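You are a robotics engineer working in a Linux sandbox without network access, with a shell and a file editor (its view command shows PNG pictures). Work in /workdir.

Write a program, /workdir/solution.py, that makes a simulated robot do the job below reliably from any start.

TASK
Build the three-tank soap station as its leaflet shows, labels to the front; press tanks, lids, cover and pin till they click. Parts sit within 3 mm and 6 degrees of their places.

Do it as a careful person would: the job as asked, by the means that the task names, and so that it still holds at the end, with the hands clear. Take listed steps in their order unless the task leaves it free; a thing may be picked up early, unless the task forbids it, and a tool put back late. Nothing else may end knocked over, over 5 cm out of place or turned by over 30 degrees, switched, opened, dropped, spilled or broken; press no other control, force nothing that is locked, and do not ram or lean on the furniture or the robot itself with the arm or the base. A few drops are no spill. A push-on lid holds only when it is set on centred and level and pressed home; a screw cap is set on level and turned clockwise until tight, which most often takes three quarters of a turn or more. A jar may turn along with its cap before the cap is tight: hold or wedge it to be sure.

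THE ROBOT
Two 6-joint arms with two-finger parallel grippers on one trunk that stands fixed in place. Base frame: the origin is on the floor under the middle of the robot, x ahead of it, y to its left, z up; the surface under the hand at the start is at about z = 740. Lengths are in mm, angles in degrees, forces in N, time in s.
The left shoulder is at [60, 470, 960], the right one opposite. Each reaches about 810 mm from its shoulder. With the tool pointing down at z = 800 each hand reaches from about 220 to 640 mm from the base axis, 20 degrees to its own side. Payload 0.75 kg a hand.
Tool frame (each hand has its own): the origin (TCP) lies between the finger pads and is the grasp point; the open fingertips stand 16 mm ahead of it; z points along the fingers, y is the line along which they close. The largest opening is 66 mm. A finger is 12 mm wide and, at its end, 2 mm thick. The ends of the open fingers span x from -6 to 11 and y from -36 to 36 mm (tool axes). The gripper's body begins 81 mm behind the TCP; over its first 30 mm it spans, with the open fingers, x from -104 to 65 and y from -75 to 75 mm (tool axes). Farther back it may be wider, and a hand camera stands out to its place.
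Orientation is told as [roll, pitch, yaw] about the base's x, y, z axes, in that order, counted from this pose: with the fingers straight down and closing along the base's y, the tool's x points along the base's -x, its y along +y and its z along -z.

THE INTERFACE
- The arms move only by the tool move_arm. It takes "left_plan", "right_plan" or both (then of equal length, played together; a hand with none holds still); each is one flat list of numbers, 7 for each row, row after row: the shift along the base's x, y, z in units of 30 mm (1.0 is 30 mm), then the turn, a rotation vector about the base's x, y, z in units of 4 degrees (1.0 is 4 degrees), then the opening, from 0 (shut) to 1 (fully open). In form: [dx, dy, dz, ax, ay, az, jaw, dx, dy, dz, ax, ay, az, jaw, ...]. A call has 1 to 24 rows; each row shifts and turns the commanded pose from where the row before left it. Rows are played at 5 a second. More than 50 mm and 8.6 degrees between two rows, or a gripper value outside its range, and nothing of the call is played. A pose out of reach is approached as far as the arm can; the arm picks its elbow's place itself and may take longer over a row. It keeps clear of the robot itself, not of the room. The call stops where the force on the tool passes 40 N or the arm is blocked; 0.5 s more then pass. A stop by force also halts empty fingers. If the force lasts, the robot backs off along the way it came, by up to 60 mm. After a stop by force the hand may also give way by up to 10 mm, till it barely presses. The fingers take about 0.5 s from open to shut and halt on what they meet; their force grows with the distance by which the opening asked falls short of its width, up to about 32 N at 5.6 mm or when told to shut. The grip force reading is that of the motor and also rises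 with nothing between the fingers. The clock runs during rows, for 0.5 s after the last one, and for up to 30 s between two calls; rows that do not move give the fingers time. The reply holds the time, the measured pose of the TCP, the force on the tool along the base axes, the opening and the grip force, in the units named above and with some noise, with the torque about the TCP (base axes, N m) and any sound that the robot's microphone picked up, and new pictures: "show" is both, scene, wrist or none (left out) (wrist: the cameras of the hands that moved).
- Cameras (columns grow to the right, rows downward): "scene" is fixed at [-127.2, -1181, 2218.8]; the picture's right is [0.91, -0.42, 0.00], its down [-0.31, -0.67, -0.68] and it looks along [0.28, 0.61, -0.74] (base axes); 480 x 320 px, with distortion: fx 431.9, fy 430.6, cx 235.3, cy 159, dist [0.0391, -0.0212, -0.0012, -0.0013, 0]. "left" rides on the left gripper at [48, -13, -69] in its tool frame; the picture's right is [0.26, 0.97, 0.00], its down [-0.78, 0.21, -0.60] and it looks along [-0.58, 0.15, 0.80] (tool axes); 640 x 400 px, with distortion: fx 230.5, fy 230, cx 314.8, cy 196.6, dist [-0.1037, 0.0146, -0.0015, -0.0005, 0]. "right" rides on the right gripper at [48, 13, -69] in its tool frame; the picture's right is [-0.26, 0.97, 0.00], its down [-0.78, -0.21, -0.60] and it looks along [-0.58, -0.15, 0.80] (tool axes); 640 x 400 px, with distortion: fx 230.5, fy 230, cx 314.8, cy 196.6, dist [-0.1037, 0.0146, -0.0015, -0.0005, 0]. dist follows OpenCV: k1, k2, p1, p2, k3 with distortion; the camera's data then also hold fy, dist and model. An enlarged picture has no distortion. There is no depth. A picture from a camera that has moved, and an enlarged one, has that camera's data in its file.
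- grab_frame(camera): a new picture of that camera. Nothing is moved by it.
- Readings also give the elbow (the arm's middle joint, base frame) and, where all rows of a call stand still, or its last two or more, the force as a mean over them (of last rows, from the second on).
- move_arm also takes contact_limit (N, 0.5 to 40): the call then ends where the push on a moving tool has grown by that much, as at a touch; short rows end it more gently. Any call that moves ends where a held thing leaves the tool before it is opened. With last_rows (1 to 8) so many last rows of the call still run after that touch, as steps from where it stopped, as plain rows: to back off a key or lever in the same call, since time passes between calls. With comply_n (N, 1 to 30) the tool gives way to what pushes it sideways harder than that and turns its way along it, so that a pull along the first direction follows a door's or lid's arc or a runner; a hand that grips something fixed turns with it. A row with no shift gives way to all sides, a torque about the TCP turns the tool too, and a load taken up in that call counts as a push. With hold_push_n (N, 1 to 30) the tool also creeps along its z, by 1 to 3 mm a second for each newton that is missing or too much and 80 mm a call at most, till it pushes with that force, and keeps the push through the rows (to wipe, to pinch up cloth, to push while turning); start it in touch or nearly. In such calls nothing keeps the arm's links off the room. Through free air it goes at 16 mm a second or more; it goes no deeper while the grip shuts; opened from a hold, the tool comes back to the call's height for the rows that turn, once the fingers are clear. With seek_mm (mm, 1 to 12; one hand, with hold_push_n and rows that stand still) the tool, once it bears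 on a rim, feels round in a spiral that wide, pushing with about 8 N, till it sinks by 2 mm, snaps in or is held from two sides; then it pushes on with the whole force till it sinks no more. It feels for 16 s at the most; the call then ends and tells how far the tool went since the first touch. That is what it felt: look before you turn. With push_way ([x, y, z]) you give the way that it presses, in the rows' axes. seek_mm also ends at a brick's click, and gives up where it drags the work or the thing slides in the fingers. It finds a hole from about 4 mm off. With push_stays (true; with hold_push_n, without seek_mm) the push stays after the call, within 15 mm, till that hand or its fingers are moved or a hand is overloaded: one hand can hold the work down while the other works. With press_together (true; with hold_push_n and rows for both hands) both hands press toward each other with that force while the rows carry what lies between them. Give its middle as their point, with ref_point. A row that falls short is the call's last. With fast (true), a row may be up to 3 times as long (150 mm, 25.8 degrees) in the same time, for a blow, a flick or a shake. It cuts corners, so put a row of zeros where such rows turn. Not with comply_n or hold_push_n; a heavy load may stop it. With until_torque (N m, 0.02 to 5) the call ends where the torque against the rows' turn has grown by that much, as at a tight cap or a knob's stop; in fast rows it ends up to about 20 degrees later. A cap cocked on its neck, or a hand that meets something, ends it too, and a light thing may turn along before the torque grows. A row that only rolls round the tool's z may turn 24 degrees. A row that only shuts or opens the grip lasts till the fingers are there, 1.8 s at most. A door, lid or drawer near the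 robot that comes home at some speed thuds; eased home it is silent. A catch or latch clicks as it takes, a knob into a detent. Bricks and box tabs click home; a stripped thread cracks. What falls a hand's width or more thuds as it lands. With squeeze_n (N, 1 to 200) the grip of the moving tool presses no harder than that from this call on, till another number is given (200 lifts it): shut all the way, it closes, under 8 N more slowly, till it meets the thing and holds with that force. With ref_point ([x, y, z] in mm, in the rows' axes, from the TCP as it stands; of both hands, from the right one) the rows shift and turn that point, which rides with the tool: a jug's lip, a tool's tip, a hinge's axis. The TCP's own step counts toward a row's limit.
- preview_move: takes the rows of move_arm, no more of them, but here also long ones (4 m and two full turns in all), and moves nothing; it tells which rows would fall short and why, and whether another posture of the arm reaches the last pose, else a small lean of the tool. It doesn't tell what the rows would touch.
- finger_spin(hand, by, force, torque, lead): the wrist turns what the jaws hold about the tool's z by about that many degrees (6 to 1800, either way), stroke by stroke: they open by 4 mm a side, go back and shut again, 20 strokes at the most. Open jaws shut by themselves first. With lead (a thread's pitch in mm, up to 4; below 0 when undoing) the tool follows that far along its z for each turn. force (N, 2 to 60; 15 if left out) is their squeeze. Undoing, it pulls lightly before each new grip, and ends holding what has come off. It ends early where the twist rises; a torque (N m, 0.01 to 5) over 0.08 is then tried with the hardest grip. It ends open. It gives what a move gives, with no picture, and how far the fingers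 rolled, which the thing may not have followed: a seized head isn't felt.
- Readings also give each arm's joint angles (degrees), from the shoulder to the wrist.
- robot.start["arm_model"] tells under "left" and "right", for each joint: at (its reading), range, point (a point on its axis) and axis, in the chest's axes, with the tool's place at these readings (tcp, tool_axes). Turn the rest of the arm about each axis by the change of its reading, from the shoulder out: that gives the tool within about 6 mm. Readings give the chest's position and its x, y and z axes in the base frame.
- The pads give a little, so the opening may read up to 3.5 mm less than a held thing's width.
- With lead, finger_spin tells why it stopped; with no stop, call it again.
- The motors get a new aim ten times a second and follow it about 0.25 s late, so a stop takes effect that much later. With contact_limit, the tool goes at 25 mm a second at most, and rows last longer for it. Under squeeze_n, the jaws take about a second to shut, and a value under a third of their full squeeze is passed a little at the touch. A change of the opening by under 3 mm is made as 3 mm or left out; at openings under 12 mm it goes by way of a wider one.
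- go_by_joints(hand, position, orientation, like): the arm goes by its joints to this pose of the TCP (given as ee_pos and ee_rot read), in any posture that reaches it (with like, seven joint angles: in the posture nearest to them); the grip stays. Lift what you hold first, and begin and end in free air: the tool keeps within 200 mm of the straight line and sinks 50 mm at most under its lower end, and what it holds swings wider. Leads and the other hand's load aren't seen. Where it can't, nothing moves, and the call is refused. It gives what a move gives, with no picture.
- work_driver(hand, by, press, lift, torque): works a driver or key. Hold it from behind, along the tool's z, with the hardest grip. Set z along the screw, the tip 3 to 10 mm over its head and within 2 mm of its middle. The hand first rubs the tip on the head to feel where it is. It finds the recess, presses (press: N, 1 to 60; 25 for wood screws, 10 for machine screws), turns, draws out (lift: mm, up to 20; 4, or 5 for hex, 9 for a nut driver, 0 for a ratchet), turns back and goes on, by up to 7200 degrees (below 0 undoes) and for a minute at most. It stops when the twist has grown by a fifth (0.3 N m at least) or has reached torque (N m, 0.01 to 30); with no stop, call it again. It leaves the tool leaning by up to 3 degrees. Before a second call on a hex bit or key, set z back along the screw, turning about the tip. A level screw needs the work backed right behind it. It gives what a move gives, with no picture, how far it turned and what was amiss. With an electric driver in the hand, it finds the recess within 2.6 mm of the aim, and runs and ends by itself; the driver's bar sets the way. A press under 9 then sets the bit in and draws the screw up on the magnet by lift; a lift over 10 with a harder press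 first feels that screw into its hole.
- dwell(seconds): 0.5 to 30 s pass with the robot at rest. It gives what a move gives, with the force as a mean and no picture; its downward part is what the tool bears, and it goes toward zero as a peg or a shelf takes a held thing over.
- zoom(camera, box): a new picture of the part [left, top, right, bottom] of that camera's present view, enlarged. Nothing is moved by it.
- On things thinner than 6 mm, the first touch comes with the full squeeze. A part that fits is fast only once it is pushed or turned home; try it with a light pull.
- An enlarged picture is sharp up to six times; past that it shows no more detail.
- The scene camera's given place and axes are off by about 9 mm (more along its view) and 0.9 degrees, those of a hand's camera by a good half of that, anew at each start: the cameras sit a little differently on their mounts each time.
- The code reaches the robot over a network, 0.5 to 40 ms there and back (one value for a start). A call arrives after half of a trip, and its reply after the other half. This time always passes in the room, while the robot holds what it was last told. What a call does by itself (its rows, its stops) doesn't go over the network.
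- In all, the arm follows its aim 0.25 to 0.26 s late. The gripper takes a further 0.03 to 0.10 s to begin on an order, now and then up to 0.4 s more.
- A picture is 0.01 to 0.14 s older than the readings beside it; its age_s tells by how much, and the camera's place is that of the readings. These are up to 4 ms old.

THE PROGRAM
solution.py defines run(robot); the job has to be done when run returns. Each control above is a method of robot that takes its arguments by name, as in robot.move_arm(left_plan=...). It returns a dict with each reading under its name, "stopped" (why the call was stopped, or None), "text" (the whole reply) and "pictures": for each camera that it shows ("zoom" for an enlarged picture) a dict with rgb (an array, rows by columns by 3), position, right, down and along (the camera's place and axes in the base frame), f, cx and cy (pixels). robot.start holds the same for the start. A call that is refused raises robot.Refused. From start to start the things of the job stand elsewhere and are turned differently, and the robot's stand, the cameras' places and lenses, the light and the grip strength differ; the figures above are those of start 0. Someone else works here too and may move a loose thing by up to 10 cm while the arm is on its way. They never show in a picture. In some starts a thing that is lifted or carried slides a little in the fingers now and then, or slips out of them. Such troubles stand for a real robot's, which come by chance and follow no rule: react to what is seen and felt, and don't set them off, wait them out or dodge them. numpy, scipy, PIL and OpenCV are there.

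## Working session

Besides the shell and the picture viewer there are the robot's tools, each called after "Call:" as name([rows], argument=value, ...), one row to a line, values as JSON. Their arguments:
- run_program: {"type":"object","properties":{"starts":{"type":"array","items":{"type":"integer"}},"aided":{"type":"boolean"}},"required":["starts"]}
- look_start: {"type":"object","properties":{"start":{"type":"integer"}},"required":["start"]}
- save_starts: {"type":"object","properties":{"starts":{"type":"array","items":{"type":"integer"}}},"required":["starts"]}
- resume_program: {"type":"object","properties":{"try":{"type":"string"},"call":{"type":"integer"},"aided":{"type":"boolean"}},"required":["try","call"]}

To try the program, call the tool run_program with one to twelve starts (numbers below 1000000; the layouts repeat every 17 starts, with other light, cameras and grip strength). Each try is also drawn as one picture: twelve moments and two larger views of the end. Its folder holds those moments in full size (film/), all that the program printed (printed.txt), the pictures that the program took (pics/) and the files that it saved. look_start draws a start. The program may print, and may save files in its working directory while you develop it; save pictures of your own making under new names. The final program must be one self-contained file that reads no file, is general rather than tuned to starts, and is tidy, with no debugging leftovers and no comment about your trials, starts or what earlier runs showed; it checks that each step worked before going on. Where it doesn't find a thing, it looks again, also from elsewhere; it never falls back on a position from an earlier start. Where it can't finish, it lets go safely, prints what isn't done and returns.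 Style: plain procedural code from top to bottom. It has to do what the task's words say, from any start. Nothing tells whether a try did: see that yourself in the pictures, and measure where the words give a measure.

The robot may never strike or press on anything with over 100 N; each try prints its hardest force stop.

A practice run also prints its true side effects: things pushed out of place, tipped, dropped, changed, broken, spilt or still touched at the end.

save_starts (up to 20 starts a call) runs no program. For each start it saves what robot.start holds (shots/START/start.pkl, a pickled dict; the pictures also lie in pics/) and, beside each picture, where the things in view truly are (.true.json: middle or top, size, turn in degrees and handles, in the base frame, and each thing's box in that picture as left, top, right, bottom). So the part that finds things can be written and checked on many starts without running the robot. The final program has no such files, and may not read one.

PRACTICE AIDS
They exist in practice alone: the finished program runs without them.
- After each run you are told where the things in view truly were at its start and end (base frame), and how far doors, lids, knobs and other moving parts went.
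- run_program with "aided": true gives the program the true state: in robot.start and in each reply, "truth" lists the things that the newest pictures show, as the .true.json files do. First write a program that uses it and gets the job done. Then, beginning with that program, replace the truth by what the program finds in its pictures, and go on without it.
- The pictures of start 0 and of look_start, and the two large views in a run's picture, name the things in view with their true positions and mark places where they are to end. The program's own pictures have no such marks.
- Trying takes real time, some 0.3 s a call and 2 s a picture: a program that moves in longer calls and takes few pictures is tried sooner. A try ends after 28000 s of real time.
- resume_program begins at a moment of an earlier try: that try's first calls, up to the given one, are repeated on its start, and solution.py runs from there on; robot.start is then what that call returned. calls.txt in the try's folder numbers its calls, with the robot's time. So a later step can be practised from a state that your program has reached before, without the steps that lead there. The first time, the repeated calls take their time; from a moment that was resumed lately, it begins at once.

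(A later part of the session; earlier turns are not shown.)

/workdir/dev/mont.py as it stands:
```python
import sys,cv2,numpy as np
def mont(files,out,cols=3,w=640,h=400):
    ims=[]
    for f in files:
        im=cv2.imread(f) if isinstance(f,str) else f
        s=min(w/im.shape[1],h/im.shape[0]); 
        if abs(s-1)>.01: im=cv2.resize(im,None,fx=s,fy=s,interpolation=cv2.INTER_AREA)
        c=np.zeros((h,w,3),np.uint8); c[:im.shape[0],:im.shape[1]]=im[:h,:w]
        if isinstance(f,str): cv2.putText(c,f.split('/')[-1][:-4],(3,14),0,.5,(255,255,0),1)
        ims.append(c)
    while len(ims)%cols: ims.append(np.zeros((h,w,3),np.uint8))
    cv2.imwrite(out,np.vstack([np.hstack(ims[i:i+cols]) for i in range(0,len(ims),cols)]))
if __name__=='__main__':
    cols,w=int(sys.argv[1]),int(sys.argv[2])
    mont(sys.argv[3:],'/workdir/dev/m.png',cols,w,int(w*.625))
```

View /workdir/runs/044_start77/film.png

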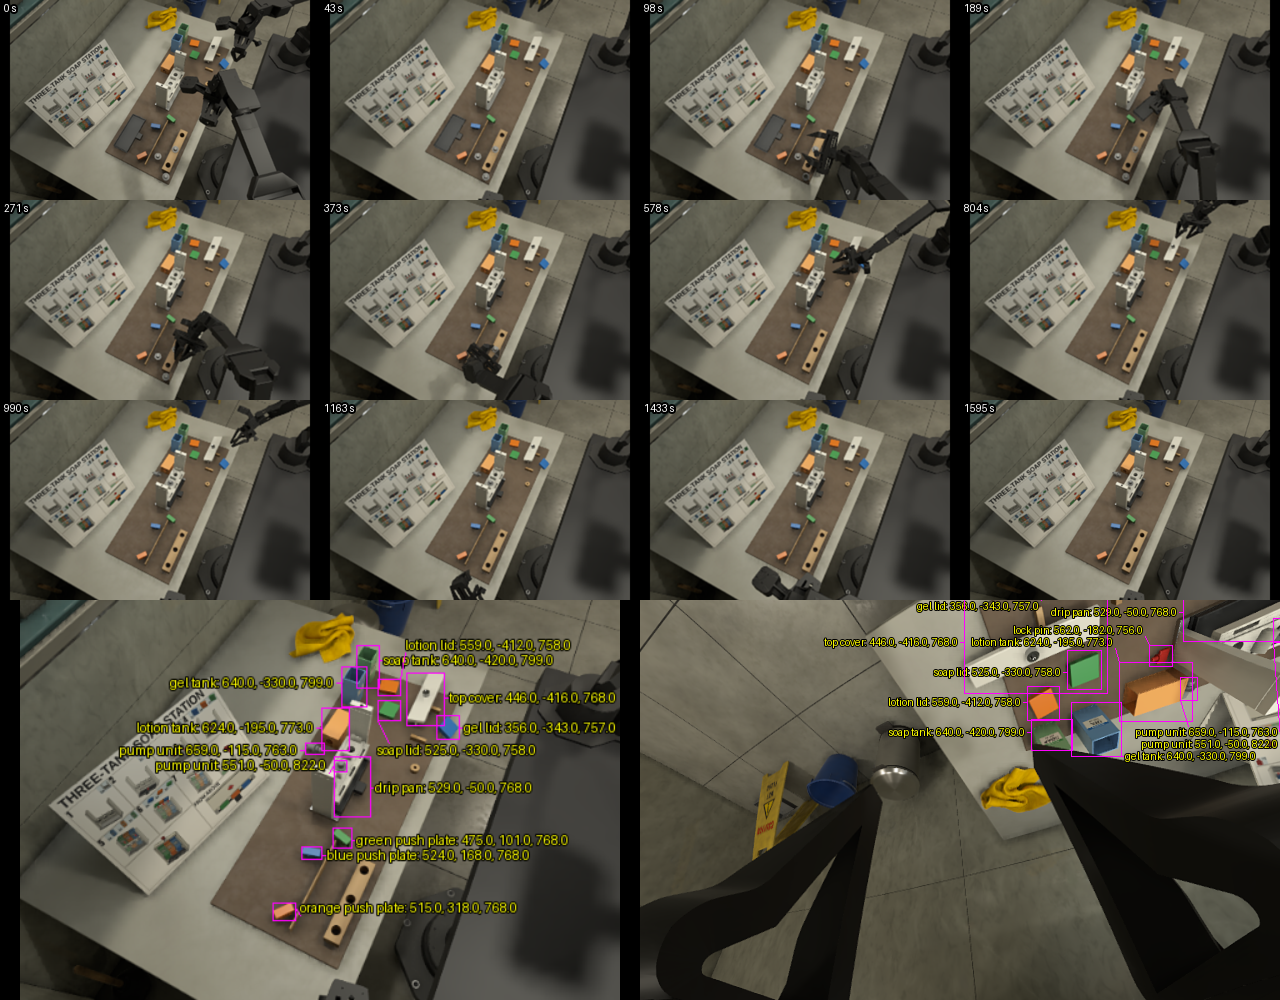

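```bash
cd /workdir && python3 - <<'E'
import glob,cv2,numpy as np
ims=[]
for n in [341,342,352,356,357,370,371,374,375,395,396,399]:
    f=glob.glob('runs/044_start77/pics/%03d_*.png'%n)[0]
    im=(255*(cv2.imread(f)/255.)**.7).astype(np.uint8); im=cv2.resize(im,(600,375)); cv2.putText(im,str(n),(5,25),0,.8,(0,0,255),2); ims.append(im)
cv2.imwrite('dev/m.png',np.vstack([np.hstack(ims[i:i+3]) for i in range(0,len(ims),3)]))
E
sed -n '/^def likely_places/,/^def ways_to_lie/p;/^def misses_near/,/^def lose/p;/^def grounded/,/^# ---/p' solution.py
```

```text
def likely_places(cell, views, colour, count):
    """Where on the table the views agree on a colour that no known thing accounts for, with the patches' sizes."""
    points = apply(cell.marks["board"].T, GROUND.reshape(-1, 3))
    known = things_in_sight(cell, cell.marks["board"]) + [(HOLDERS, cell.marks["board"].T)] * (colour == "amber")
    total, seen = np.zeros((2, len(points)))
    for view in views:
        pixels, depth = project(view, points)
        inside = np.flatnonzero(in_picture(view, pixels, depth))
        x, y = np.round(pixels[inside]).astype(int).T
        clear = ~(finger_mask(view) | silhouette(view, known, 1))[y, x]
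        total[inside] += clear * colour_map(view, colour)[y, x]
        seen[inside] += np.where(clear, 1, 0.1)
    share = (total / (seen + 0.7)).reshape(GROUND.shape[:3])
    flat, places = cv2.GaussianBlur(share.max(2), (0, 0), 1.5), []
    while len(places) < count and flat.max() > 0.33:
        peak = np.unravel_index(flat.argmax(), flat.shape)
        patches = cv2.connectedComponents((flat > 0.62 * flat[peak]).astype(np.uint8))[1]
        patch = patches == patches[peak]
        middle = GROUND[patch][:, 1].mean(0)
        if colour == "odd" and patch.sum() < 400:
            patch &= np.linalg.norm(GROUND[:, :, 1] - GROUND[peak][1], axis=-1) < 22
            middle = GROUND[patch][:, 1].mean(0)
        spots = [middle, GROUND[peak][1]] if np.linalg.norm(middle - GROUND[peak][1]) > 15 else [middle]
        places += [(apply(cell.marks["board"].T, spot), 16 * patch.sum()) for spot in spots]
        count += len(spots) - 1
        flat[cv2.dilate(patch.astype(np.uint8), np.ones((7, 7), np.uint8)) > 0] = 0
    return places


def ways_to_lie(cell, kind, place):
def misses_near(part, place):
    """How often the part has been looked at in vain there."""
    return sum(np.linalg.norm(miss - place) < 30 for miss in part.misses)


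def find_parts(cell, views):
    """Gives the parts that have no pose the patches that suit them best.
    Returns the likeliest places of those that stay without."""
    leads = []
    refresh(views)
    for family in (("green",), ("blue",), ("amber", "orange"), ("red",), (None,)):
        fits = {}
        for view in views:
            view.cache.clear()
            if family[0] is None:
                mark_odd(cell, view)
        while missing := {p.kind.name: p for p in cell.parts if p.T is None and p.colour in family}:
            offers = []
            places = likely_places(cell, views, family[0] or "odd", 3 if family[0] else 7)
            for (place, area), (name, part) in itertools.product(places, missing.items()):
                if part.kind.area[0] < area < part.kind.area[1]:
                    key = next((k for k in fits if k[0] == name and np.linalg.norm(k[1:] - place) < 7), (name, *place))
                    if key not in fits:
                        fits[key] = guess_part(cell, part, place, views)
                    merit = fits[key].rank / np.sqrt(fits[key].count) - 0.5 * misses_near(part, place)
                    offers.append((merit, part, key))
            offers.sort(key=lambda offer: -offer[0])
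            if not offers or offers[0][0] < 0.3:
                leads += [np.array(key[1:]) for _, _, key in offers[:3]]
                break
            _, part, key = offers[0]
            part.T, part.sure, fits[key].rank = fits[key].T, False, 0
    return leads


def look_over(cell, arm, y, toward, twist):
    """A wide view of a stretch of the board, from which the arm's errors are learnt too."""
    if not look_from(cell, arm, apply(cell.marks["board"].T, (-30, y, 20)), toward, 340, [cell.marks["stand"]], twist):
        return []
    views = [photograph(cell, arm)]
    sight_marks(cell, arm, views)
    return views


def survey(cell):
    views = []
    for arm in cell.arms[::-1]:
        own = []
        for y, toward, twist in ((90, (-0.5, 0.5, 1), 0), (200, (-0.7, 0, 1), -70), (300, (0, 0, 1), 70),
                                 (330, (-0.6, 0.6, 1), 0), (260, (0.1, 0.7, 1), -110), (150, (-1, 0.5, 0.8), 110)):
            own += look_over(cell, arm, y * arm.side, np.multiply(toward, (1, arm.side, 1)), twist * arm.side)
            if len(own) in (1, 4) and arm.held is None:
                for view in close_up(cell, arm, apply(tool_pose(arm), [(0, -45, 16), (0, 45, 16), (0, 0, -15)])):
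                    sight_fingers(cell, view)
        refresh(own)
        balance_colours(cell, own)
        views += own
    refresh(views)
    return views


def look_round(cell, places):
    """Wide views, from three sides, of the stretches of the board where these places are."""
    views, covered = [], []
    for place in places:
        arm, y = nearer_arm(cell, place), apply(inv(cell.marks["board"].T), place)[1]
        if all(abs(y - other) > 50 for other in covered):
            covered.append(y)
            for toward, twist in (((-0.8, 0.1, 1), -60), ((-0.3, 0.8, 1), 0), ((0, 0, 1), 70)):
                views += look_over(cell, arm, y, np.multiply(toward, (1, arm.side, 1)), twist * arm.side)
    return views


def find_missing(cell):
    """Looks again for what has no pose: first round where it last was, then at that very place,
    then everywhere, and then more closely wherever something might be it."""
    missing = [part for part in cell.parts if part.T is None]
    if missing and all(part.last is not None for part in missing):
        find_parts(cell, look_round(cell, [apply(part.last, part.shape.centre) for part in missing]))
        for part in missing:
            if part.T is None and not misses_near(part, apply(part.last, part.shape.centre)):
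                part.T = part.last
    for _ in range(2):
        if any(part.T is None for part in cell.parts):
            views = survey(cell)
            for view in views:
                drop_the_vanished(cell, view)
            if leads := find_parts(cell, views):
                find_parts(cell, views + look_round(cell, leads))
    for part in cell.parts:
        part.last = None


def lose(part):
def grounded(part, T):
    """The pose set down flat on the board or the table, where it is within a trifle of that."""
    ups = (part.kind.rests[:, None] @ part.kind.turns)[..., 2, :3].reshape(-1, 3) @ T[:3, :3].T
    lean = np.cross(ups[ups[:, 2].argmax()], EZ) / DEG
    if ups[:, 2].max() > np.cos(max(2.5, 170 / part.shape.radius) * DEG):
        middle = pose(apply(T, part.shape.centre))
        T = middle @ pose(R=turn(lean, 1)) @ inv(middle) @ T
    lowest = apply(T, part.shape.corners)[:, 2].min()
    level = BOARD_Z if lowest > (BOARD_Z + TABLE_Z) / 2 else TABLE_Z
    return shifted(T, EZ * (level - lowest) * (-5 < lowest - level < 1.5))


def inspection_views(arm, part):
    """Targets, sides and distances to look from: steeply from round the part, then flatly at its far sides."""
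    place = apply(part.T, part.shape.centre)
    axes = np.argsort(np.abs(part.T[2, :3]))[:2]
    ends = part.T[:3, axes].T * (part.shape.high - part.shape.centre)[axes, None] * [1, 1, 0]
    ends = np.vstack([ends, -ends])
    sides = unit(ends) @ turn(EZ, 20)
    near = 165 + 0.6 * part.shape.radius
    steep = [(place, side + EZ, near) for side in sides[np.argsort(-sides @ (arm.shoulder - place))]]
    flat = [(place + end, unit(end) + 0.3 * EZ, distance) for distance in (210, 320)
            for end in ends[np.argsort(-np.linalg.norm(ends, axis=1), kind="stable")][:2]]
    return steep + (flat if part.kind is TANK else []) + [(place, EZ, near)]


def inspect(cell, part):
    """Looks closely at a part from several sides, till it is plain how it lies."""
    place = apply(part.T, part.shape.centre)
    arm, views, fits = nearer_arm(cell, place), [], []
    for target, side, distance in inspection_views(arm, part):
        if not look_from(cell, arm, target, side, distance, [part]):
            continue
        views += close_up(cell, arm, place + (part.shape.radius + 12) * sphere_directions(30))
        if len(views) < 2:
            continue
        refresh(views)
        fits = weigh_poses(cell, part, place, views, 10, 8)
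        rival = max([fit.rank for fit in fits if not same_pose(part.kind, fit.T, fits[0].T)], default=0)
        part.ambiguous = fits[0].rank - max(rival, 0) < 30 + 0.02 * fits[0].rank
        if not part.ambiguous or fits[0].worth < 10 * (len(views) - 3):
            break
    if not fits or fits[0].worth < 12 + 0.03 * fits[0].count:
        lose(part)
        part.misses.append(place)
        raise Trouble(f"the {part.name} is not where it seemed to be")
    part.T, part.sure = grounded(part, fits[0].T), True


# ----------------------------------------------------------------------------
```

View /workdir/dev/m.png

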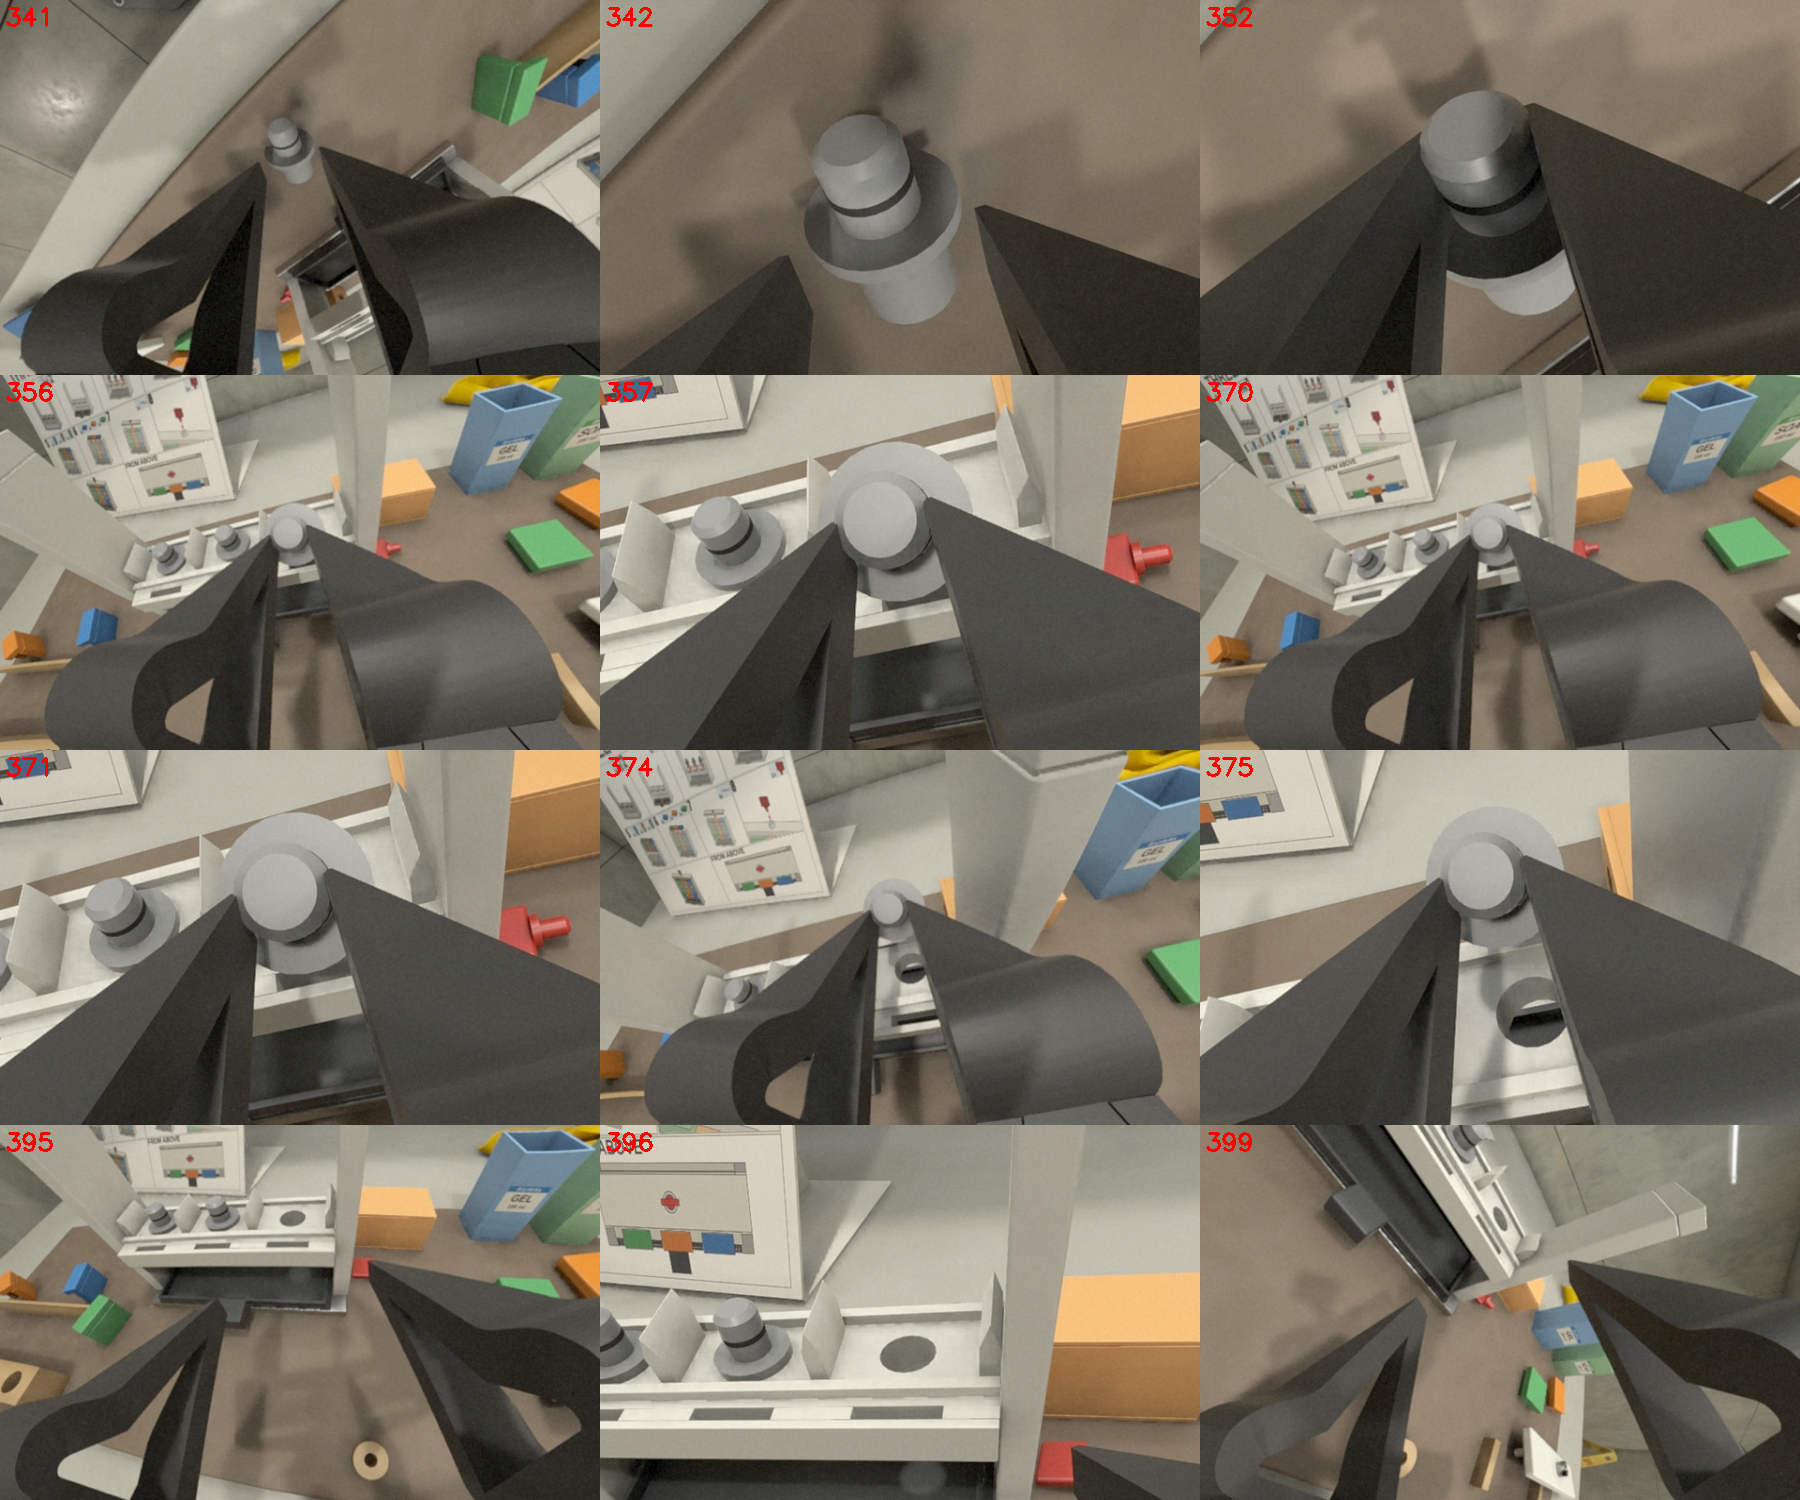

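```bash
cd /workdir && cat dev/t_slid2.py; sed -n '/^def camera_pose/,/^def close_up/p;/^def fit_pose/,/^def locate/p;/^def make_view/,/^def [a-z]/p' solution.py; cat runs/044_start77/pics/357_zoom.json | cut -c1-700; sed -n '/^def sight_load/,/^def take/p' src/80_work.py
```

```text
import pickle,numpy as np
R=pickle.load(open('/tmp/s1.pkl','rb'))+pickle.load(open('/tmp/s2.pkl','rb'))
print(len(R))
D=[r for r in R if not r[4]]
for sim in (0,1):
    X=[r for r in D if r[3]==sim]; r1,r2,r3,ef,es=np.array([r[7:] for r in X]).T
    print('sim',sim,len(X),'slid right',np.sum(es<ef-1),'slid wrong',np.sum(es>ef+1))
    for n,m in dict(old=(r1>.06)&(r2>0),new0=(r1>.06)&(r3>0),new3=(r1>.06)&(r3>.03),new6=(r1>.06)&(r3>.06),both=(r1>.06)&(r2>0)&(r3>0),low=(r1>.03)&(r3>.04)).items():
        print('  ',n,'hits',np.sum(m&(es<ef-1)),'false',np.sum(m&(es>ef+1)))
for r in D:
    if r[3]==0 and r[7]>0: print('%s %d %s %d %d firm %.2f slid %.2f r1 %.3f r2 %.3f r3 %.3f err %.1f %.1f'%r)
def make_view(picture, T, cast, fingers):
    """A picture without distortion, with its camera's pose and colour cast, and the fingers before it."""
    rgb, f = np.asarray(picture["rgb"]), picture["f"]
    K = np.array([[f, 0, picture["cx"]], [0, picture.get("fy", f), picture["cy"]], [0, 0, 1.0]])
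    if picture.get("dist") is not None:
        maps = cv2.initUndistortRectifyMap(K, np.array(picture["dist"], float), None, K,
                                           rgb.shape[1::-1], cv2.CV_32FC1)
        rgb = cv2.remap(rgb, *maps, cv2.INTER_CUBIC, borderMode=cv2.BORDER_REPLICATE)
    return Record(rgb=rgb, K=K, T=T, cast=cast, fingers=fingers, size=np.array(rgb.shape[1::-1]), cache={})


def halved(view, times):
def fit_pose(shape, T, views, prior, colour, others, reaches, anchor=None):
    """Refines a pose on the views' edges, held toward the anchor by the prior's information.
    The score is that of the closest match; the pose then allows for the shape's slop."""
    anchor = T if anchor is None else anchor
    result = Record(T=T, matched=T, info=np.zeros((6, 6)), score=0.0, count=0, worth=0.0)
    for reach in reaches:
        sets = [e for e in (visible_edges(shape, T, v, others) for v in views) if len(e.index) > 3]
        count = sum(len(e.index) for e in sets)
        if count < 12:
            return result
        for edges in sets:
            edges.offsets, edges.merits = edge_candidates(edges, reach + 1, colour)
        for sigma in np.array([0.6, 0.45, 0.3, 0.25]) * reach:
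            H, g, _ = pull_of_edges(sets, T, sigma, 0.0)
            T = stepped(T, np.linalg.solve(H + prior, g + prior @ step_between(T, anchor)))
    H, g, total = pull_of_edges(sets, T, sigma, shape.slop)
    chance = sum(np.sum(np.where(edges.outer | (colour is None), 0.24, 0.12)) for edges in sets)
    return Record(T=stepped(T, np.linalg.solve(H + prior, g + prior @ step_between(T, anchor))), matched=T, info=H,
                  score=total / count, count=count, worth=total - chance)


def matched_length(shape, T, views, others):
    """How much more of the shape's edges lies on picture edges than by chance, by their length in the pictures."""
    total = 0.0
    for edges in (visible_edges(shape, T, view, others) for view in views):
        if len(edges.index) > 3:
            edges.offsets, edges.merits = edge_candidates(edges, 5, None)
            total += edges.stretch @ (match_edges(edges, apply(T, edges.points), 1.0)[1] - 0.24)
    return total


def edge_maps(view, spread, colour):
    """For each direction, how near each pixel is to an edge (or to the colour's outline) facing that way."""
    key = ("maps", spread, colour)
    if key not in view.cache:
        gx, gy = colour_gradients(view, colour) if colour else brightness_gradients(view)
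        gx, gy, maps = gx.mean(-1), gy.mean(-1), []
        disc = cv2.getStructuringElement(cv2.MORPH_ELLIPSE, (2 * spread + 1,) * 2)
        for a in np.arange(16 if colour else 8) * np.pi / 8:
            c, s = np.float32(np.cos(a)), np.float32(np.sin(a))
            across, along = cv2.blur(gx * c + gy * s, (3, 3)), cv2.blur(np.abs(gy * c - gx * s), (3, 3))
            merit = np.maximum((-30 * across - 30 * along if colour else np.abs(across) - 1.5 * along) - 0.3, 0)
            near = cv2.GaussianBlur(cv2.dilate(merit / (merit + 1.5), disc), (0, 0), 0.7 * spread)
            maps.append(np.uint8(255 * near + 0.5))
        view.cache[key] = np.array(maps)
    return view.cache[key]


def score_steps(edges, T, steps, spread, colour, most=250):
    """How well the edges would lie on the picture after each of many steps of the pose."""
    use = np.flatnonzero(edges.outer) if colour else np.arange(len(edges.index))
    if len(use) < 8:
        return np.zeros(len(steps))
    use = use[::len(use) // most + 1]
    turns = Rotation.from_rotvec(steps[:, 3:] * DEG).as_matrix()
    world = (edges.points[use] @ T[:3, :3].T) @ turns.transpose(0, 2, 1) + (T[:3, 3] + steps[:, :3])[:, None]
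    pixels, depth = project(edges.view, world)
    seen = in_picture(edges.view, pixels, depth)
    x, y = np.moveaxis(np.where(seen[..., None], pixels + 0.5, 0).astype(int), -1, 0)
    maps = edge_maps(edges.view, spread, colour)
    direction = np.round(np.arctan2(edges.normal[use, 1], edges.normal[use, 0]) * 8 / np.pi).astype(int) % len(maps)
    return np.where(seen, maps[direction, y, x] / 255, 0.15).mean(1)


def best_steps(shape, T, view, steps, spread, colour, others, count):
    """The poses after the best few of the steps that differ in the picture."""
    scores = score_steps(visible_edges(shape, T, view, others), T, steps, spread, colour)
    corners, found = shape.corners[::len(shape.corners) // 12 + 1], []
    for i in np.argsort(-scores)[:150]:
        guess = stepped(T, steps[i])
        pixels = project(view, apply(guess, corners))[0]
        if all(np.median(np.linalg.norm(pixels - p, axis=1)) > 1.5 * spread for _, p in found):
            found.append((guess, pixels))
            if len(found) == count:
                break
    return [guess for guess, _ in found]


def search_pose(shape, T, view, cov, colour, others, tries, samples):
    """A few likely poses round T, by random steps that narrow on the best."""
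    rng, root = np.random.default_rng(1), np.linalg.cholesky(cov).T
    poses = best_steps(shape, T, view, rng.normal(size=(samples, 6)) @ root, 6, colour, others, tries)
    for k, spread in enumerate((6, 4, 2)):
        steps = rng.normal(size=(500, 6)) @ root * rng.random((500, 1)) * 0.4 / 2 ** k
        scores = [score_steps(visible_edges(shape, guess, view, others), guess, steps, spread, colour)
                  for guess in poses]
        poses = [stepped(guess, steps[np.argsort(-score)[:4]].mean(0)) for guess, score in zip(poses, scores)]
    return poses


def coarseness(shape, T, cov, view):
    """How often to halve a view till the doubt of the pose spans a few pixels only."""
    depth = max(project(view, apply(T, shape.centre))[1], 40)
    doubt = np.sqrt(np.diag(cov)[:3].max() + np.diag(cov)[3:].max() * (0.7 * shape.radius * DEG) ** 2)
    scale = view.K[0, 0] / depth
    return int(np.clip(min(np.log2(doubt * scale / 4), np.log2(shape.radius * scale / 22)), 0, 3))


def locate(shape, T, cov, views, colour=None, others=(), tries=2, samples=1500):
def camera_pose(arm, joints, error=None):
    error = arm.error if error is None else error
    return (stepped(pose(arm.shoulder), error[..., 6:12]) @ forward(joints + error[..., :6])[0]
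            @ stepped(arm.camera, error[..., 12:]))


def arm_view(arm, picture):
    arm.joints = joints_near(arm.joints, shifted(camera_of(picture) @ inv(arm.camera), -arm.shoulder))
    fingers = finger_blockers(inv(stepped(arm.camera, arm.error[12:])), arm.width)
    view = make_view(picture, camera_pose(arm, arm.joints), arm.cast, fingers)
    view.arm, view.joints = arm, arm.joints
    return view


def refresh(views):
    for view in views:
        view.T = camera_pose(view.arm, view.joints)


def photograph(cell, arm):
    return arm_view(arm, cell.robot.grab_frame(camera=arm.hand)["pictures"][arm.hand])


def close_up(cell, arm, points):
{"position": [427.4, -115.6, 955.0], "right": [-0.0665, -0.9689, -0.2387], "down": [-0.8177, 0.19, -0.5433], "along": [0.5717, 0.1591, -0.8049], "f": 579.1, "cx": 317.6, "cy": 222.2, "age_s": 0.02}
def sight_load(cell, arm, views):
    """Measures how the part sits in the hand: about as it was gripped, unless it has plainly slid.
    Tells whether it was seen there."""
    part, tool = arm.held, tool_pose(arm, views[0].joints)
    if not still_holds(arm):
        raise Trouble(f"the {part.name} has slipped out of the fingers")
    T, others = tool @ arm.gripped, things_in_sight(cell)
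    spread = np.kron(np.eye(2), tool[:3, :3])
    spread[:3, 3:] = np.cross(tool[:3, :3].T, T[:3, 3] - apply(tool, PAD)).T * DEG
    refresh(views)
    doubts = [spread @ covariance(*doubt) @ spread.T for doubt in (FIRM_DOUBT, SLID_DOUBT)]
    firm, slid = (locate(part.shape, T, doubt, views, part.tint, others, 3) for doubt in doubts)
    change = step_between(T, slid.T)
    has_slid = slid.worth > max(firm.worth, 0) + 0.06 * slid.count + 2
    if same_pose(part.kind, firm.matched, slid.matched, 2, 4):
        has_slid |= change @ np.linalg.solve(doubts[0] + slid.cov, change) > 14
    elif has_slid:
        by_light = [fit_pose(part.shape, fit.matched, views, np.linalg.inv(doubts[0]), None, others, (4,))
                    for fit in (firm, slid)]
        firm_length, slid_length = (matched_length(part.shape, fit.matched, views, others) for fit in by_light)
        has_slid = slid_length > firm_length
    note("load", part.name, round(firm.score, 2), firm.count, step_between(arm.gripped, inv(tool) @ firm.T), round(slid.score, 2), step_between(arm.gripped, inv(tool) @ slid.T), "SLID" * int(has_slid))
    fit = slid if has_slid else firm
    if fit.worth < 0.06 * fit.count or fit.count < 30:
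        return False
    arm.in_hand = inv(tool) @ fit.T
    note_truth(cell, part, held_pose(arm))
    if has_slid:
        arm.gripped = arm.in_hand
    return True


def take(cell, part, move):
```

```bash
cd /workdir && sed -n 60,140p dev/lib.py; sed -n '/^def pump_parts/,/^def plate_parts/p' solution.py; grep -h "SLID" runs/03[0-8]*/log.txt | cut -c1-170 | awk '{$1="";print}' | sort | awk 'NR%2==0' | head -70
```

```text
    for c in ['scene','left','right']:
        for t in json.load(open(f'/workdir/shots/{s}/pics/000_{c}.true.json'))['things']: th[(t['name'],tuple(t['centre']))]=t
    return list(th.values())
def truth_pose(kind,t):
    r=min(kind.rests,key=lambda r:abs(tilt_of(r)-t['tilt'])) if t['tilt']>45 else np.eye(4)
    R=turn(EZ,t['yaw']+90)@r[:3,:3]
    T=pose(np.array(t['centre'])-R@kind.shape.centre,R); low=apply(T,kind.shape.corners)[:,2].min()
    return shifted(T,[0,0,(t['foot_top_z'][0] if t['tilt']<45 or kind is PLATE else 750 if t['centre'][2]>752 else 740)-low])
def fake_cell(s):
    st=load(f'/workdir/shots/{s}/start.pkl'); th=truths_of(s); S=pose(np.array([t for t in th if t['name']=='tank stand'][0]['centre'])-[0,0,100])
    cell=Record(arms=[make_arm(st,h) for h in('left','right')],marks=dict(stand=Record(shape=STAND,T=S),board=Record(shape=BOARD,T=S)),parts=make_parts())
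    for a in cell.arms: a.joints=a.parked
    for p in cell.parts:
        c=[t for t in th if t['name']==('pump unit' if p.kind is PUMP else p.name)]
        if c: th.remove(c[0]); p.T=truth_pose(p.kind,c[0])
    return cell
def unpack_views(A,vs):
    return [Record(rgb=cv2.imdecode(v.jpg,1),K=v.K,size=v.size,arm=A[v.hand],joints=v.joints,cast=A[v.hand].cast,fingers=finger_blockers(inv(stepped(A[v.hand].camera,A[v.hand].error[12:])),v.width),T=camera_pose(A[v.hand],v.joints),cache={}) for v in vs]
def survey_cell(run):
    arms,marks,cov,vs=load(run+'/data.pkl')
    cell=Record(arms=arms,marks={k:Record(shape=STAND if k=='stand' else BOARD,outline=STAND if k=='stand' else BOARD,T=T) for k,T in marks.items()},cov=cov,parts=make_parts())
    return cell,unpack_views({a.hand:a for a in arms},vs)
def ck_cell(path):
    st=load(path)
    cell=Record(arms=[Record(**{'held':None,**a}) for a in st['arms']],marks={k:Record(shape=STAND if k=='stand' else BOARD,outline=STAND if k=='stand' else BOARD,T=T) for k,T in st['marks'].items()},cov=st['cov'],parts=make_parts(),heard='',clicks=st.get('clicks',sum(p['clicked'] for p in st['parts'])))
    for p,d in zip(cell.parts,st['parts']): vars(p).update(d)
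    return cell
def pic_view(cell,f,hand=None,width=None):
    j=json.load(open(f[:-4]+'.json')); j['rgb']=cv2.imread(f)[:,:,::-1].copy()
    best=None
    for a in cell.arms:
        if hand and a.hand!=hand: continue
        T=shifted(camera_of(j)@inv(a.camera),-a.shoulder); a.joints=backward(T)
        if width is not None: a.width=width
        return arm_view(a,j)
def ck_views(ck):
    """the pictures taken from the posture in which a checkpoint was made"""
    cell=ck_cell(ck); out=[]
    for a in cell.arms:
        q=a.joints.copy(); C=pose(a.shoulder)@forward(q)[0]@a.camera
        for f in sorted(glob.glob(os.path.dirname(ck)+'/pics/*.json')):
            j=json.load(open(f))
            if 'position' in j and np.linalg.norm(np.array(j['position'])-C[:3,3])<1.0 and np.abs(a.joints-a.parked).max()>10: out.append(pic_view(cell,f[:-5]+'.png',a.hand))
    return cell,out
def pic_of(run,call):
    fs=[f for f in sorted(glob.glob(run+'/pics/*.png'),key=lambda f:int(os.path.basename(f).split('_')[0])) if not os.path.basename(f).startswith('000')]
    pc=[int(l.split()[0]) for l in open(run+'/calls.txt') if l.split()[-1] in('zoom','grab_frame')]
    return dict(zip(pc[-len(fs):],fs))[call]
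def show(run,calls,cols=3,w=640,h=400,gamma=.7):
    ims=[]
    for c in calls:
        im=(255*(cv2.imread(pic_of(run,c))/255.)**gamma).astype(np.uint8); cv2.putText(im,str(c),(5,25),0,.8,(0,0,255),2); ims.append(im)
    mont(ims,'/workdir/dev/m.png',cols,w,h)
def pump_parts():
    return [lathe(0, 0, (3, 0), (3, 8)), lathe(0, 0, (8, 8), (10, 10), (10, 32)), lathe(0, 0, (15, 32), (15, 35.7)),
            lathe(0, 0, (8, 35.7), (8, 50), (6, 52)), lathe(0, 0, (8.1, 41.5), (8.1, 44))]


def plate_parts():
 load gel pump 0.58 255 [ 1.3 0. 5.8 0. 6.1 -0. ] 0.58 [ 2.3 -0. 5.9 0.1 7.5 0.2] SLID
 load gel tank 0.46 1092 [ 2.6 -0.2 0.2 0. 1.8 0.5] 0.55 [-13.6 -0.5 -2.5 0. -7.5 1.1] SLID
 load gel tank 0.51 942 [-0.1 0.2 -0.3 -0.1 -0.1 0.3] 0.53 [-0.3 0.1 -0.4 -0.1 -0.2 0.3] SLID
 load gel tank 0.6 1098 [-1.5 -0.4 4.3 0.1 -1.7 -0.1] 0.6 [-1.7 -0.4 4.8 0.1 -1.7 -0. ] SLID
 load green push plate 0.33 168 [-0.1 -0.2 -0. -0.1 0.1 0.3] 0.41 [-0.5 1.1 1. -3.3 0. 0.5] SLID
 load green push plate 0.37 77 [-0.7 0.3 1.9 -0.1 0.1 0.5] 0.37 [-4.8 0.6 2.2 -0.4 -5.4 1. ] SLID
 load green push plate 0.4 115 [-0. -0.2 -1.1 -0.1 -0.5 -0.4] 0.51 [-3.7 0.8 -2.4 -1.9 -7.7 0.1] SLID
 load green push plate 0.46 168 [-0. 0. 0.1 -0. -0. -0. ] 0.44 [-0.1 -0.1 0.1 0.1 -0.2 0. ] SLID
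 load green push plate 0.62 84 [ 1.9 0.3 1. -0.2 -0. 0.3] 0.52 [ 0.5 0.3 -0. -0.3 -3. 0.4] SLID
 load green push plate 0.7 84 [-0.5 0. -0.2 -0. 0.1 0. ] 0.54 [ 0. 0.1 0. -0. 1.1 -0. ] SLID
 load orange push plate 0.45 286 [-4.1 0.4 1.1 -0.4 -1.5 0.2] 0.43 [-5.4 -0.3 2.8 0. -2.5 0.4] SLID
 load orange push plate 0.62 84 [-0.5 -0.3 -1.4 -0.1 -0.2 0.2] 0.6 [-2.2 0.6 0.4 -0.1 -0.7 0.1] SLID
 load soap tank 0.65 636 [-1.5 -0.5 -0.6 -0.1 -0.3 -0.6] 0.63 [-1.9 -0.2 -0.8 -0.7 -0.8 -1.4] SLID
```

Call:
save_starts(starts=[77])

```text
shots/77: start.pkl, pics/000_scene.true.json, pics/000_right.true.json, pics/000_left.true.json
```

```bash
cd /workdir && sed -n '/^def make_arm/,/^def take_readings/p;/^def sight_fingers/,/^def sight_mark/p;/^def wake/,/^def search_kit/p;/^def things_in_sight/,/^def obstacles_of/p' solution.py; sed -n '/^def drop_the_vanished/,/^def nearer_arm/p;/^def ways_to_lie/,/^def misses_near/p' solution.py; grep -n "^GROUND" -B2 -A3 solution.py; sed -n '/^def silhouette/,/^def likely_places/p' solution.py
```

```text
def make_arm(start, hand):
    shoulder = np.array(start["arm_model"][hand]["point"][1]) + [0, 0, round(start["chest position"][2])]
    joints = read_joints(start, hand, shoulder)
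    side, picture = 1 if hand == "left" else -1, start["pictures"][hand]
    return Record(hand=hand, side=side, shoulder=shoulder, joints=joints, aim=forward(joints)[0],
                  parked=np.array([12.0 * side, -25, 105, 0, 85, 0]),
                  lag=np.outer(FRICTION, (0, 1, 0)), lean=np.zeros(6),
                  lag_cov=np.array([np.diag([0.3, 0.1 * f, 1.0]) for f in FRICTION]),
                  lens=picture, camera=inv(read_pose(start, hand)) @ camera_of(picture),
                  cast=np.median(chroma(picture["rgb"]), axis=(0, 1)), error=np.zeros(18),
                  opening=FULL_WIDTH, width=FULL_WIDTH, way_back=[],
                  held=None, grip_width=0.0, gripped=None, in_hand=None)


def take_readings(cell, reply):
def sight_fingers(cell, view):
    """Learns from the empty fingers how the camera sits on the hand, trying every shift that it may have."""
    refresh([view])
    shape, T = fingers_shape(view.arm.width), tool_pose(view.arm, view.joints)
    H = sensitivity(view, T, on_tool=True)
    cov = H @ cell.cov @ H.T + covariance(0.15, 0.15, 0.15, 0.15, 0.15, 0.15)
    prior, bare = np.linalg.inv(cov), Record(**{**vars(view), "fingers": [], "cache": {}})
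    shifts = np.mgrid[-4:4.1:0.4, -4:4.1:0.4, -4:4.1:0.4].reshape(3, -1).T @ np.linalg.cholesky(cov[:3, :3]).T
    guesses = best_steps(shape, T, bare, np.c_[shifts, 0 * shifts], 3, None, (), 8)
    fits = [fit_pose(shape, guess, [bare], prior, None, (), (7, 5, 4), T) for guess in guesses]
    fit = max(fits, key=lambda fit: fit.score)
    fit.cov = np.linalg.inv(fit.info + prior)
    if fit.score > 0.43:
        learn(cell, H, cov, T, fit)
    return fit.score > 0.43


def sight_mark(cell, name, views, others, least=0.35):
def things_in_sight(cell, *but):
    """Shapes and poses of all that is known to stand about, other than what is named or held."""
    things = [*cell.marks.values(), *cell.parts]
    left_out = [id(thing) for thing in (*but, *(arm.held for arm in cell.arms))]
    return [(thing.shape, thing.T) for thing in things if thing.T is not None and id(thing) not in left_out]


def obstacles_of(cell, *but):
def wake(robot):
    """Sets up the state, learns how the cameras sit and parks both arms."""
    middle = pose((500, 0, BOARD_Z))        # of the table: kept clear of till the kit is seen
    marks = {name: Record(shape=shape, outline=shape, T=middle) for name, shape in (("stand", STAND), ("board", BOARD))}
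    cell = Record(robot=robot, arms=[make_arm(robot.start, hand) for hand in ("left", "right")], parts=make_parts(),
                  marks=marks, cov=covariance(*ARM_DOUBT, *ARM_DOUBT, *[0] * 6), reply=robot.start, heard="", clicks=0)
    for arm in cell.arms:
        sighted = sight_fingers(cell, arm_view(arm, robot.start["pictures"][arm.hand]))
        aim_by_joints(cell, arm, arm.parked)
        if not sighted:
            sight_fingers(cell, photograph(cell, arm))
    return cell


def search_kit(cell, view):
def ways_to_lie(cell, kind, place):
    """The part's resting poses round a place, turned every way."""
    local = apply(inv(cell.marks["board"].T), place)[:2]
    inside = min(np.min(local - BOARD.low[:2]), np.min(BOARD.high[:2] - local))
    heights = [BOARD_Z + 1] * int(inside > -12) + [TABLE_Z] * int(inside < 8)
    poses = []
    for rest, height in itertools.product(kind.rests, heights):
        span = 360 / len(kind.turns) if abs(rest[2, 2]) > 0.99 else 360
        poses += list(pose((*place[:2], height), turn(EZ, np.arange(0, span, 18))) @ rest)
    return poses


def scaled(view, place, pixels_per_mm):
    """The view halved till it has about that scale at a place."""
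    scale = view.K[0, 0] / np.linalg.norm(place - view.T[:3, 3])
    return halved(view, int(max(np.log2(scale / pixels_per_mm) + 0.5, 0)))


def same_pose(kind, A, B, shift=6.0, angle=20.0):
    middles = apply(A, kind.shape.centre), apply(B, kind.shape.centre)
    return np.linalg.norm(middles[0] - middles[1]) < shift and gap(A @ kind.turns, B)[1].min() < angle


def rough_poses(kind, colour, guesses, views, others, reach, count):
    """The few of the guesses, shifted a little, whose outlines best match the views."""
    shifts = np.arange(-reach, reach + 1, reach / 5)
    steps = np.array([(x, y, 0, 0, 0, yaw) for x in shifts for y in shifts for yaw in (-6, 0, 6)])
    rated = []
    for T in guesses:
        middle = pose(apply(T, kind.shape.centre), T[:3, :3])
        scores = 0
        for view in views:
            edges = visible_edges(kind.sketch, T, view, others)
            edges.points = edges.points - kind.shape.centre
            scores = scores + (score_steps(edges, middle, steps, 2, colour, 50) - 0.15) * np.sqrt(edges.outer.sum())
        rated.append((scores.max(), stepped(middle, steps[scores.argmax()]) @ pose(-kind.shape.centre)))
    poses = []
    for _, T in sorted(rated, key=lambda entry: -entry[0]):
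        if len(poses) < count and not any(same_pose(kind, T, other) for other in poses):
            poses.append(T)
    return poses


def about_middle(kind, T, *sigmas):
    """The covariance of a pose whose middle shifts and turns by that much."""
    lever = np.eye(6)
    lever[:3, 3:] = np.cross(np.eye(3), T[:3, 3] - apply(T, kind.shape.centre)).T * DEG
    return lever @ covariance(*sigmas) @ lever.T


def telltale_worth(part, T, view, others):
    """Above zero where the view shows a tank's label or the pan's tab where this pose has it, below where not."""
    points = apply(T, TAB if part.kind is PAN else LABEL)
    pixels, depth = project(view, points)
    shown = in_picture(view, pixels, depth) & ~behind(view, points, others)
    x, y = np.round(pixels[shown]).astype(int).T
    if part.kind is PAN:
        return 150 * np.sum(colour_map(view, "odd")[y, x] - 0.5) / len(points)
    if part.kind is TANK and unit(view.T[:3, 3] - points[0]) @ -T[:3, 0] > 0.2:
        return 150 * np.sum(0.6 - colour_map(view, part.colour)[y, x]) / len(points)
    return 0.0


def weigh_pose(part, T, views, coarse, others):
    """Fits a part to several views, each of which may be a little off. The rank also counts label or tab."""
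    kind, singles, telltale = part.kind, [], 0.0
    prior = np.linalg.inv(about_middle(kind, T, 5, 5, 2.5, 8, 8, 8))
    T = fit_pose(kind.sketch, T, coarse, prior, part.colour, others, (6, 5, 4)).T
    prior = np.linalg.inv(about_middle(kind, T, 1, 1, 1, 1.5, 1.5, 1.5))
    for view, rough in zip(views, coarse):
        single = fit_pose(kind.sketch, T, [rough], prior, part.colour, others, (4,))
        if view is not rough:
            fine = scaled(view, apply(T, kind.shape.centre), 2.8)
            single = fit_pose(kind.shape, single.matched, [fine], prior, part.colour, others, (6, 4), T)
        telltale += telltale_worth(part, single.T, rough, others)
        singles.append(single)
    counts, worth = np.array([single.count + 1 for single in singles]), sum(single.worth for single in singles)
    middle = stepped(T, counts @ step_between(T, np.array([single.T for single in singles])) / counts.sum())
    return Record(T=middle, worth=worth, rank=worth + min(telltale, 2 * max(worth, 0)), count=counts.sum(),
                  score=counts @ [single.score for single in singles] / counts.sum())


def weigh_poses(cell, part, place, views, reach, count):
    """Fits of the ways in which a part may lie at a place, the best first."""
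    kind, others = part.kind, things_in_sight(cell, part)
    coarse = [scaled(view, place, 1.0) for view in views]
    for view in coarse if part.colour is None else ():
        mark_odd(cell, view)
    guesses = ways_to_lie(cell, kind, place) + ([] if part.T is None else [part.T])
    fits = [weigh_pose(part, T, views, coarse, others)
            for T in rough_poses(kind, part.colour or "odd", guesses, coarse[-3:], others, reach, count)]
    best, middle = max(fits, key=lambda fit: fit.rank).T, pose(kind.shape.centre * (kind is TANK))
    for axis in {PAN.name: [EZ], TANK.name: [EX, EY, EZ]}.get(kind.name, []):
        other_way = best @ middle @ pose(R=turn(axis, 180)) @ inv(middle)
        if kind is PAN or not any(same_pose(kind, fit.T, other_way, 2, 4) for fit in fits):
            fits.append(weigh_pose(part, other_way, views, coarse, others))
    return sorted(fits, key=lambda fit: -fit.rank)


def guess_part(cell, part, place, views):
    """How well, and in what pose, a part would account for a patch in the clearest of the wide views."""
    others = things_in_sight(cell, part)
    probes = place + np.array(list(itertools.product((-15, 15), (-15, 15), (5, 25))))

    def clearness(view):
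        shown = in_picture(view, *project(view, probes)) & ~behind(view, probes, others)
        return shown.sum() / (150 + np.linalg.norm(place - view.T[:3, 3]))

    return weigh_poses(cell, part, place, sorted(views, key=clearness)[-4:], 10 + part.shape.radius / 6, 5)[0]


def misses_near(part, place):
def drop_the_vanished(cell, view):
    """Forgets the poses of loose parts that a view plainly shows not to be there."""
    for part in cell.parts:
        if part.T is not None and not part.fitted and part is not view.arm.held:
            middle = apply(part.T, part.shape.centre)
            points = middle + 0.6 * (apply(part.T, part.kind.points) - middle)
            pixels, depth = project(view, points)
            shown = in_picture(view, pixels, depth, 10) & ~behind(view, points, blockers_for(cell, view.arm, part))
            if shown.mean() > 0.6 and depth.mean() < 420:
                x, y = np.round(pixels[shown]).astype(int).T
                if colour_map(view, (part.colour or "grey").replace("orange", "amber"))[y, x].mean() < 0.12:
                    lose(part)


def nearer_arm(cell, place):
1255-LABEL = np.array([(-23.5, y, z) for y in range(-17, 18, 2) for z in range(44, 61, 2)])
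1256-TAB = np.array([(x, y, 10.0) for x in range(-58, -45, 2) for y in range(-10, 11, 2)])
1257:GROUND = np.stack(np.meshgrid(np.arange(-230, 215, 4.0), np.arange(-560, 561, 4.0), [-3.0, 6, 20, 42],
1258-                              indexing="ij"), -1)
1259-
1260-
def silhouette(view, things, grow=0):
    """The pixels that things cover."""
    mask = np.zeros(view.size[::-1], np.uint8)
    for shape, T in things:
        for piece in shape.solids:
            pixels, depth = project(view, apply(T, piece.points))
            if np.sum(depth > 3) > 2:
                corners = np.clip(pixels[depth > 3], -9000, 9000).round().astype(np.int32)
                cv2.fillConvexPoly(mask, cv2.convexHull(corners), 1)
    return cv2.dilate(mask, np.ones((2 * grow + 1,) * 2, np.uint8)) > 0


def board_mask(cell, view):
    """The pixels whose lines of sight end on the board."""
    lines = rays(view, np.stack(np.meshgrid(*map(np.arange, view.size)), -1))
    reach = (BOARD_Z - view.T[2, 3]) / np.minimum(lines[..., 2:], -1e-3)
    ends = apply(inv(cell.marks["board"].T), view.T[:3, 3] + reach * lines)[..., :2]
    return np.all((ends > BOARD.low[:2] + 2) & (ends < BOARD.high[:2] - 2), -1)


def finger_mask(view):
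    return silhouette(view, [(finger, view.T @ T) for finger, T in view.fingers], 4)


def balance_colours(cell, views):
    """Learns a camera's colour cast from the brown of the board."""
    browns = [chroma(view.rgb)[board_mask(cell, view) & ~finger_mask(view) & (view.rgb[..., 1] > 50)] for view in views]
    views[0].arm.cast[:] = np.median(np.vstack(browns), axis=0) - (0.13, -0.135)
    for view in views:
        view.cache.clear()


def mark_odd(cell, view):
    """Adds to a view's colours where something grey, black or white stands out from board or table."""
    if "odd" in view.cache:
        return
    light = cv2.GaussianBlur(np.log(view.rgb[..., 1] + np.float32(10)), (0, 0), 1.0)
    table = cv2.morphologyEx(light, cv2.MORPH_CLOSE, np.ones((35, 35), np.uint8))
    busy = cv2.morphologyEx(light, cv2.MORPH_GRADIENT, np.ones((7, 7), np.uint8))
    on_board = board_mask(cell, view) | silhouette(view, [(HOLDERS, cell.marks["board"].T)])
    apart = cv2.erode(np.clip(2.5 * np.maximum(table - light, busy) - 0.5, 0, 1), np.ones((3, 3), np.uint8))
    view.cache["odd"] = colour_map(view, "grey") * np.where(on_board, 1, apart)


def likely_places(cell, views, colour, count):
```

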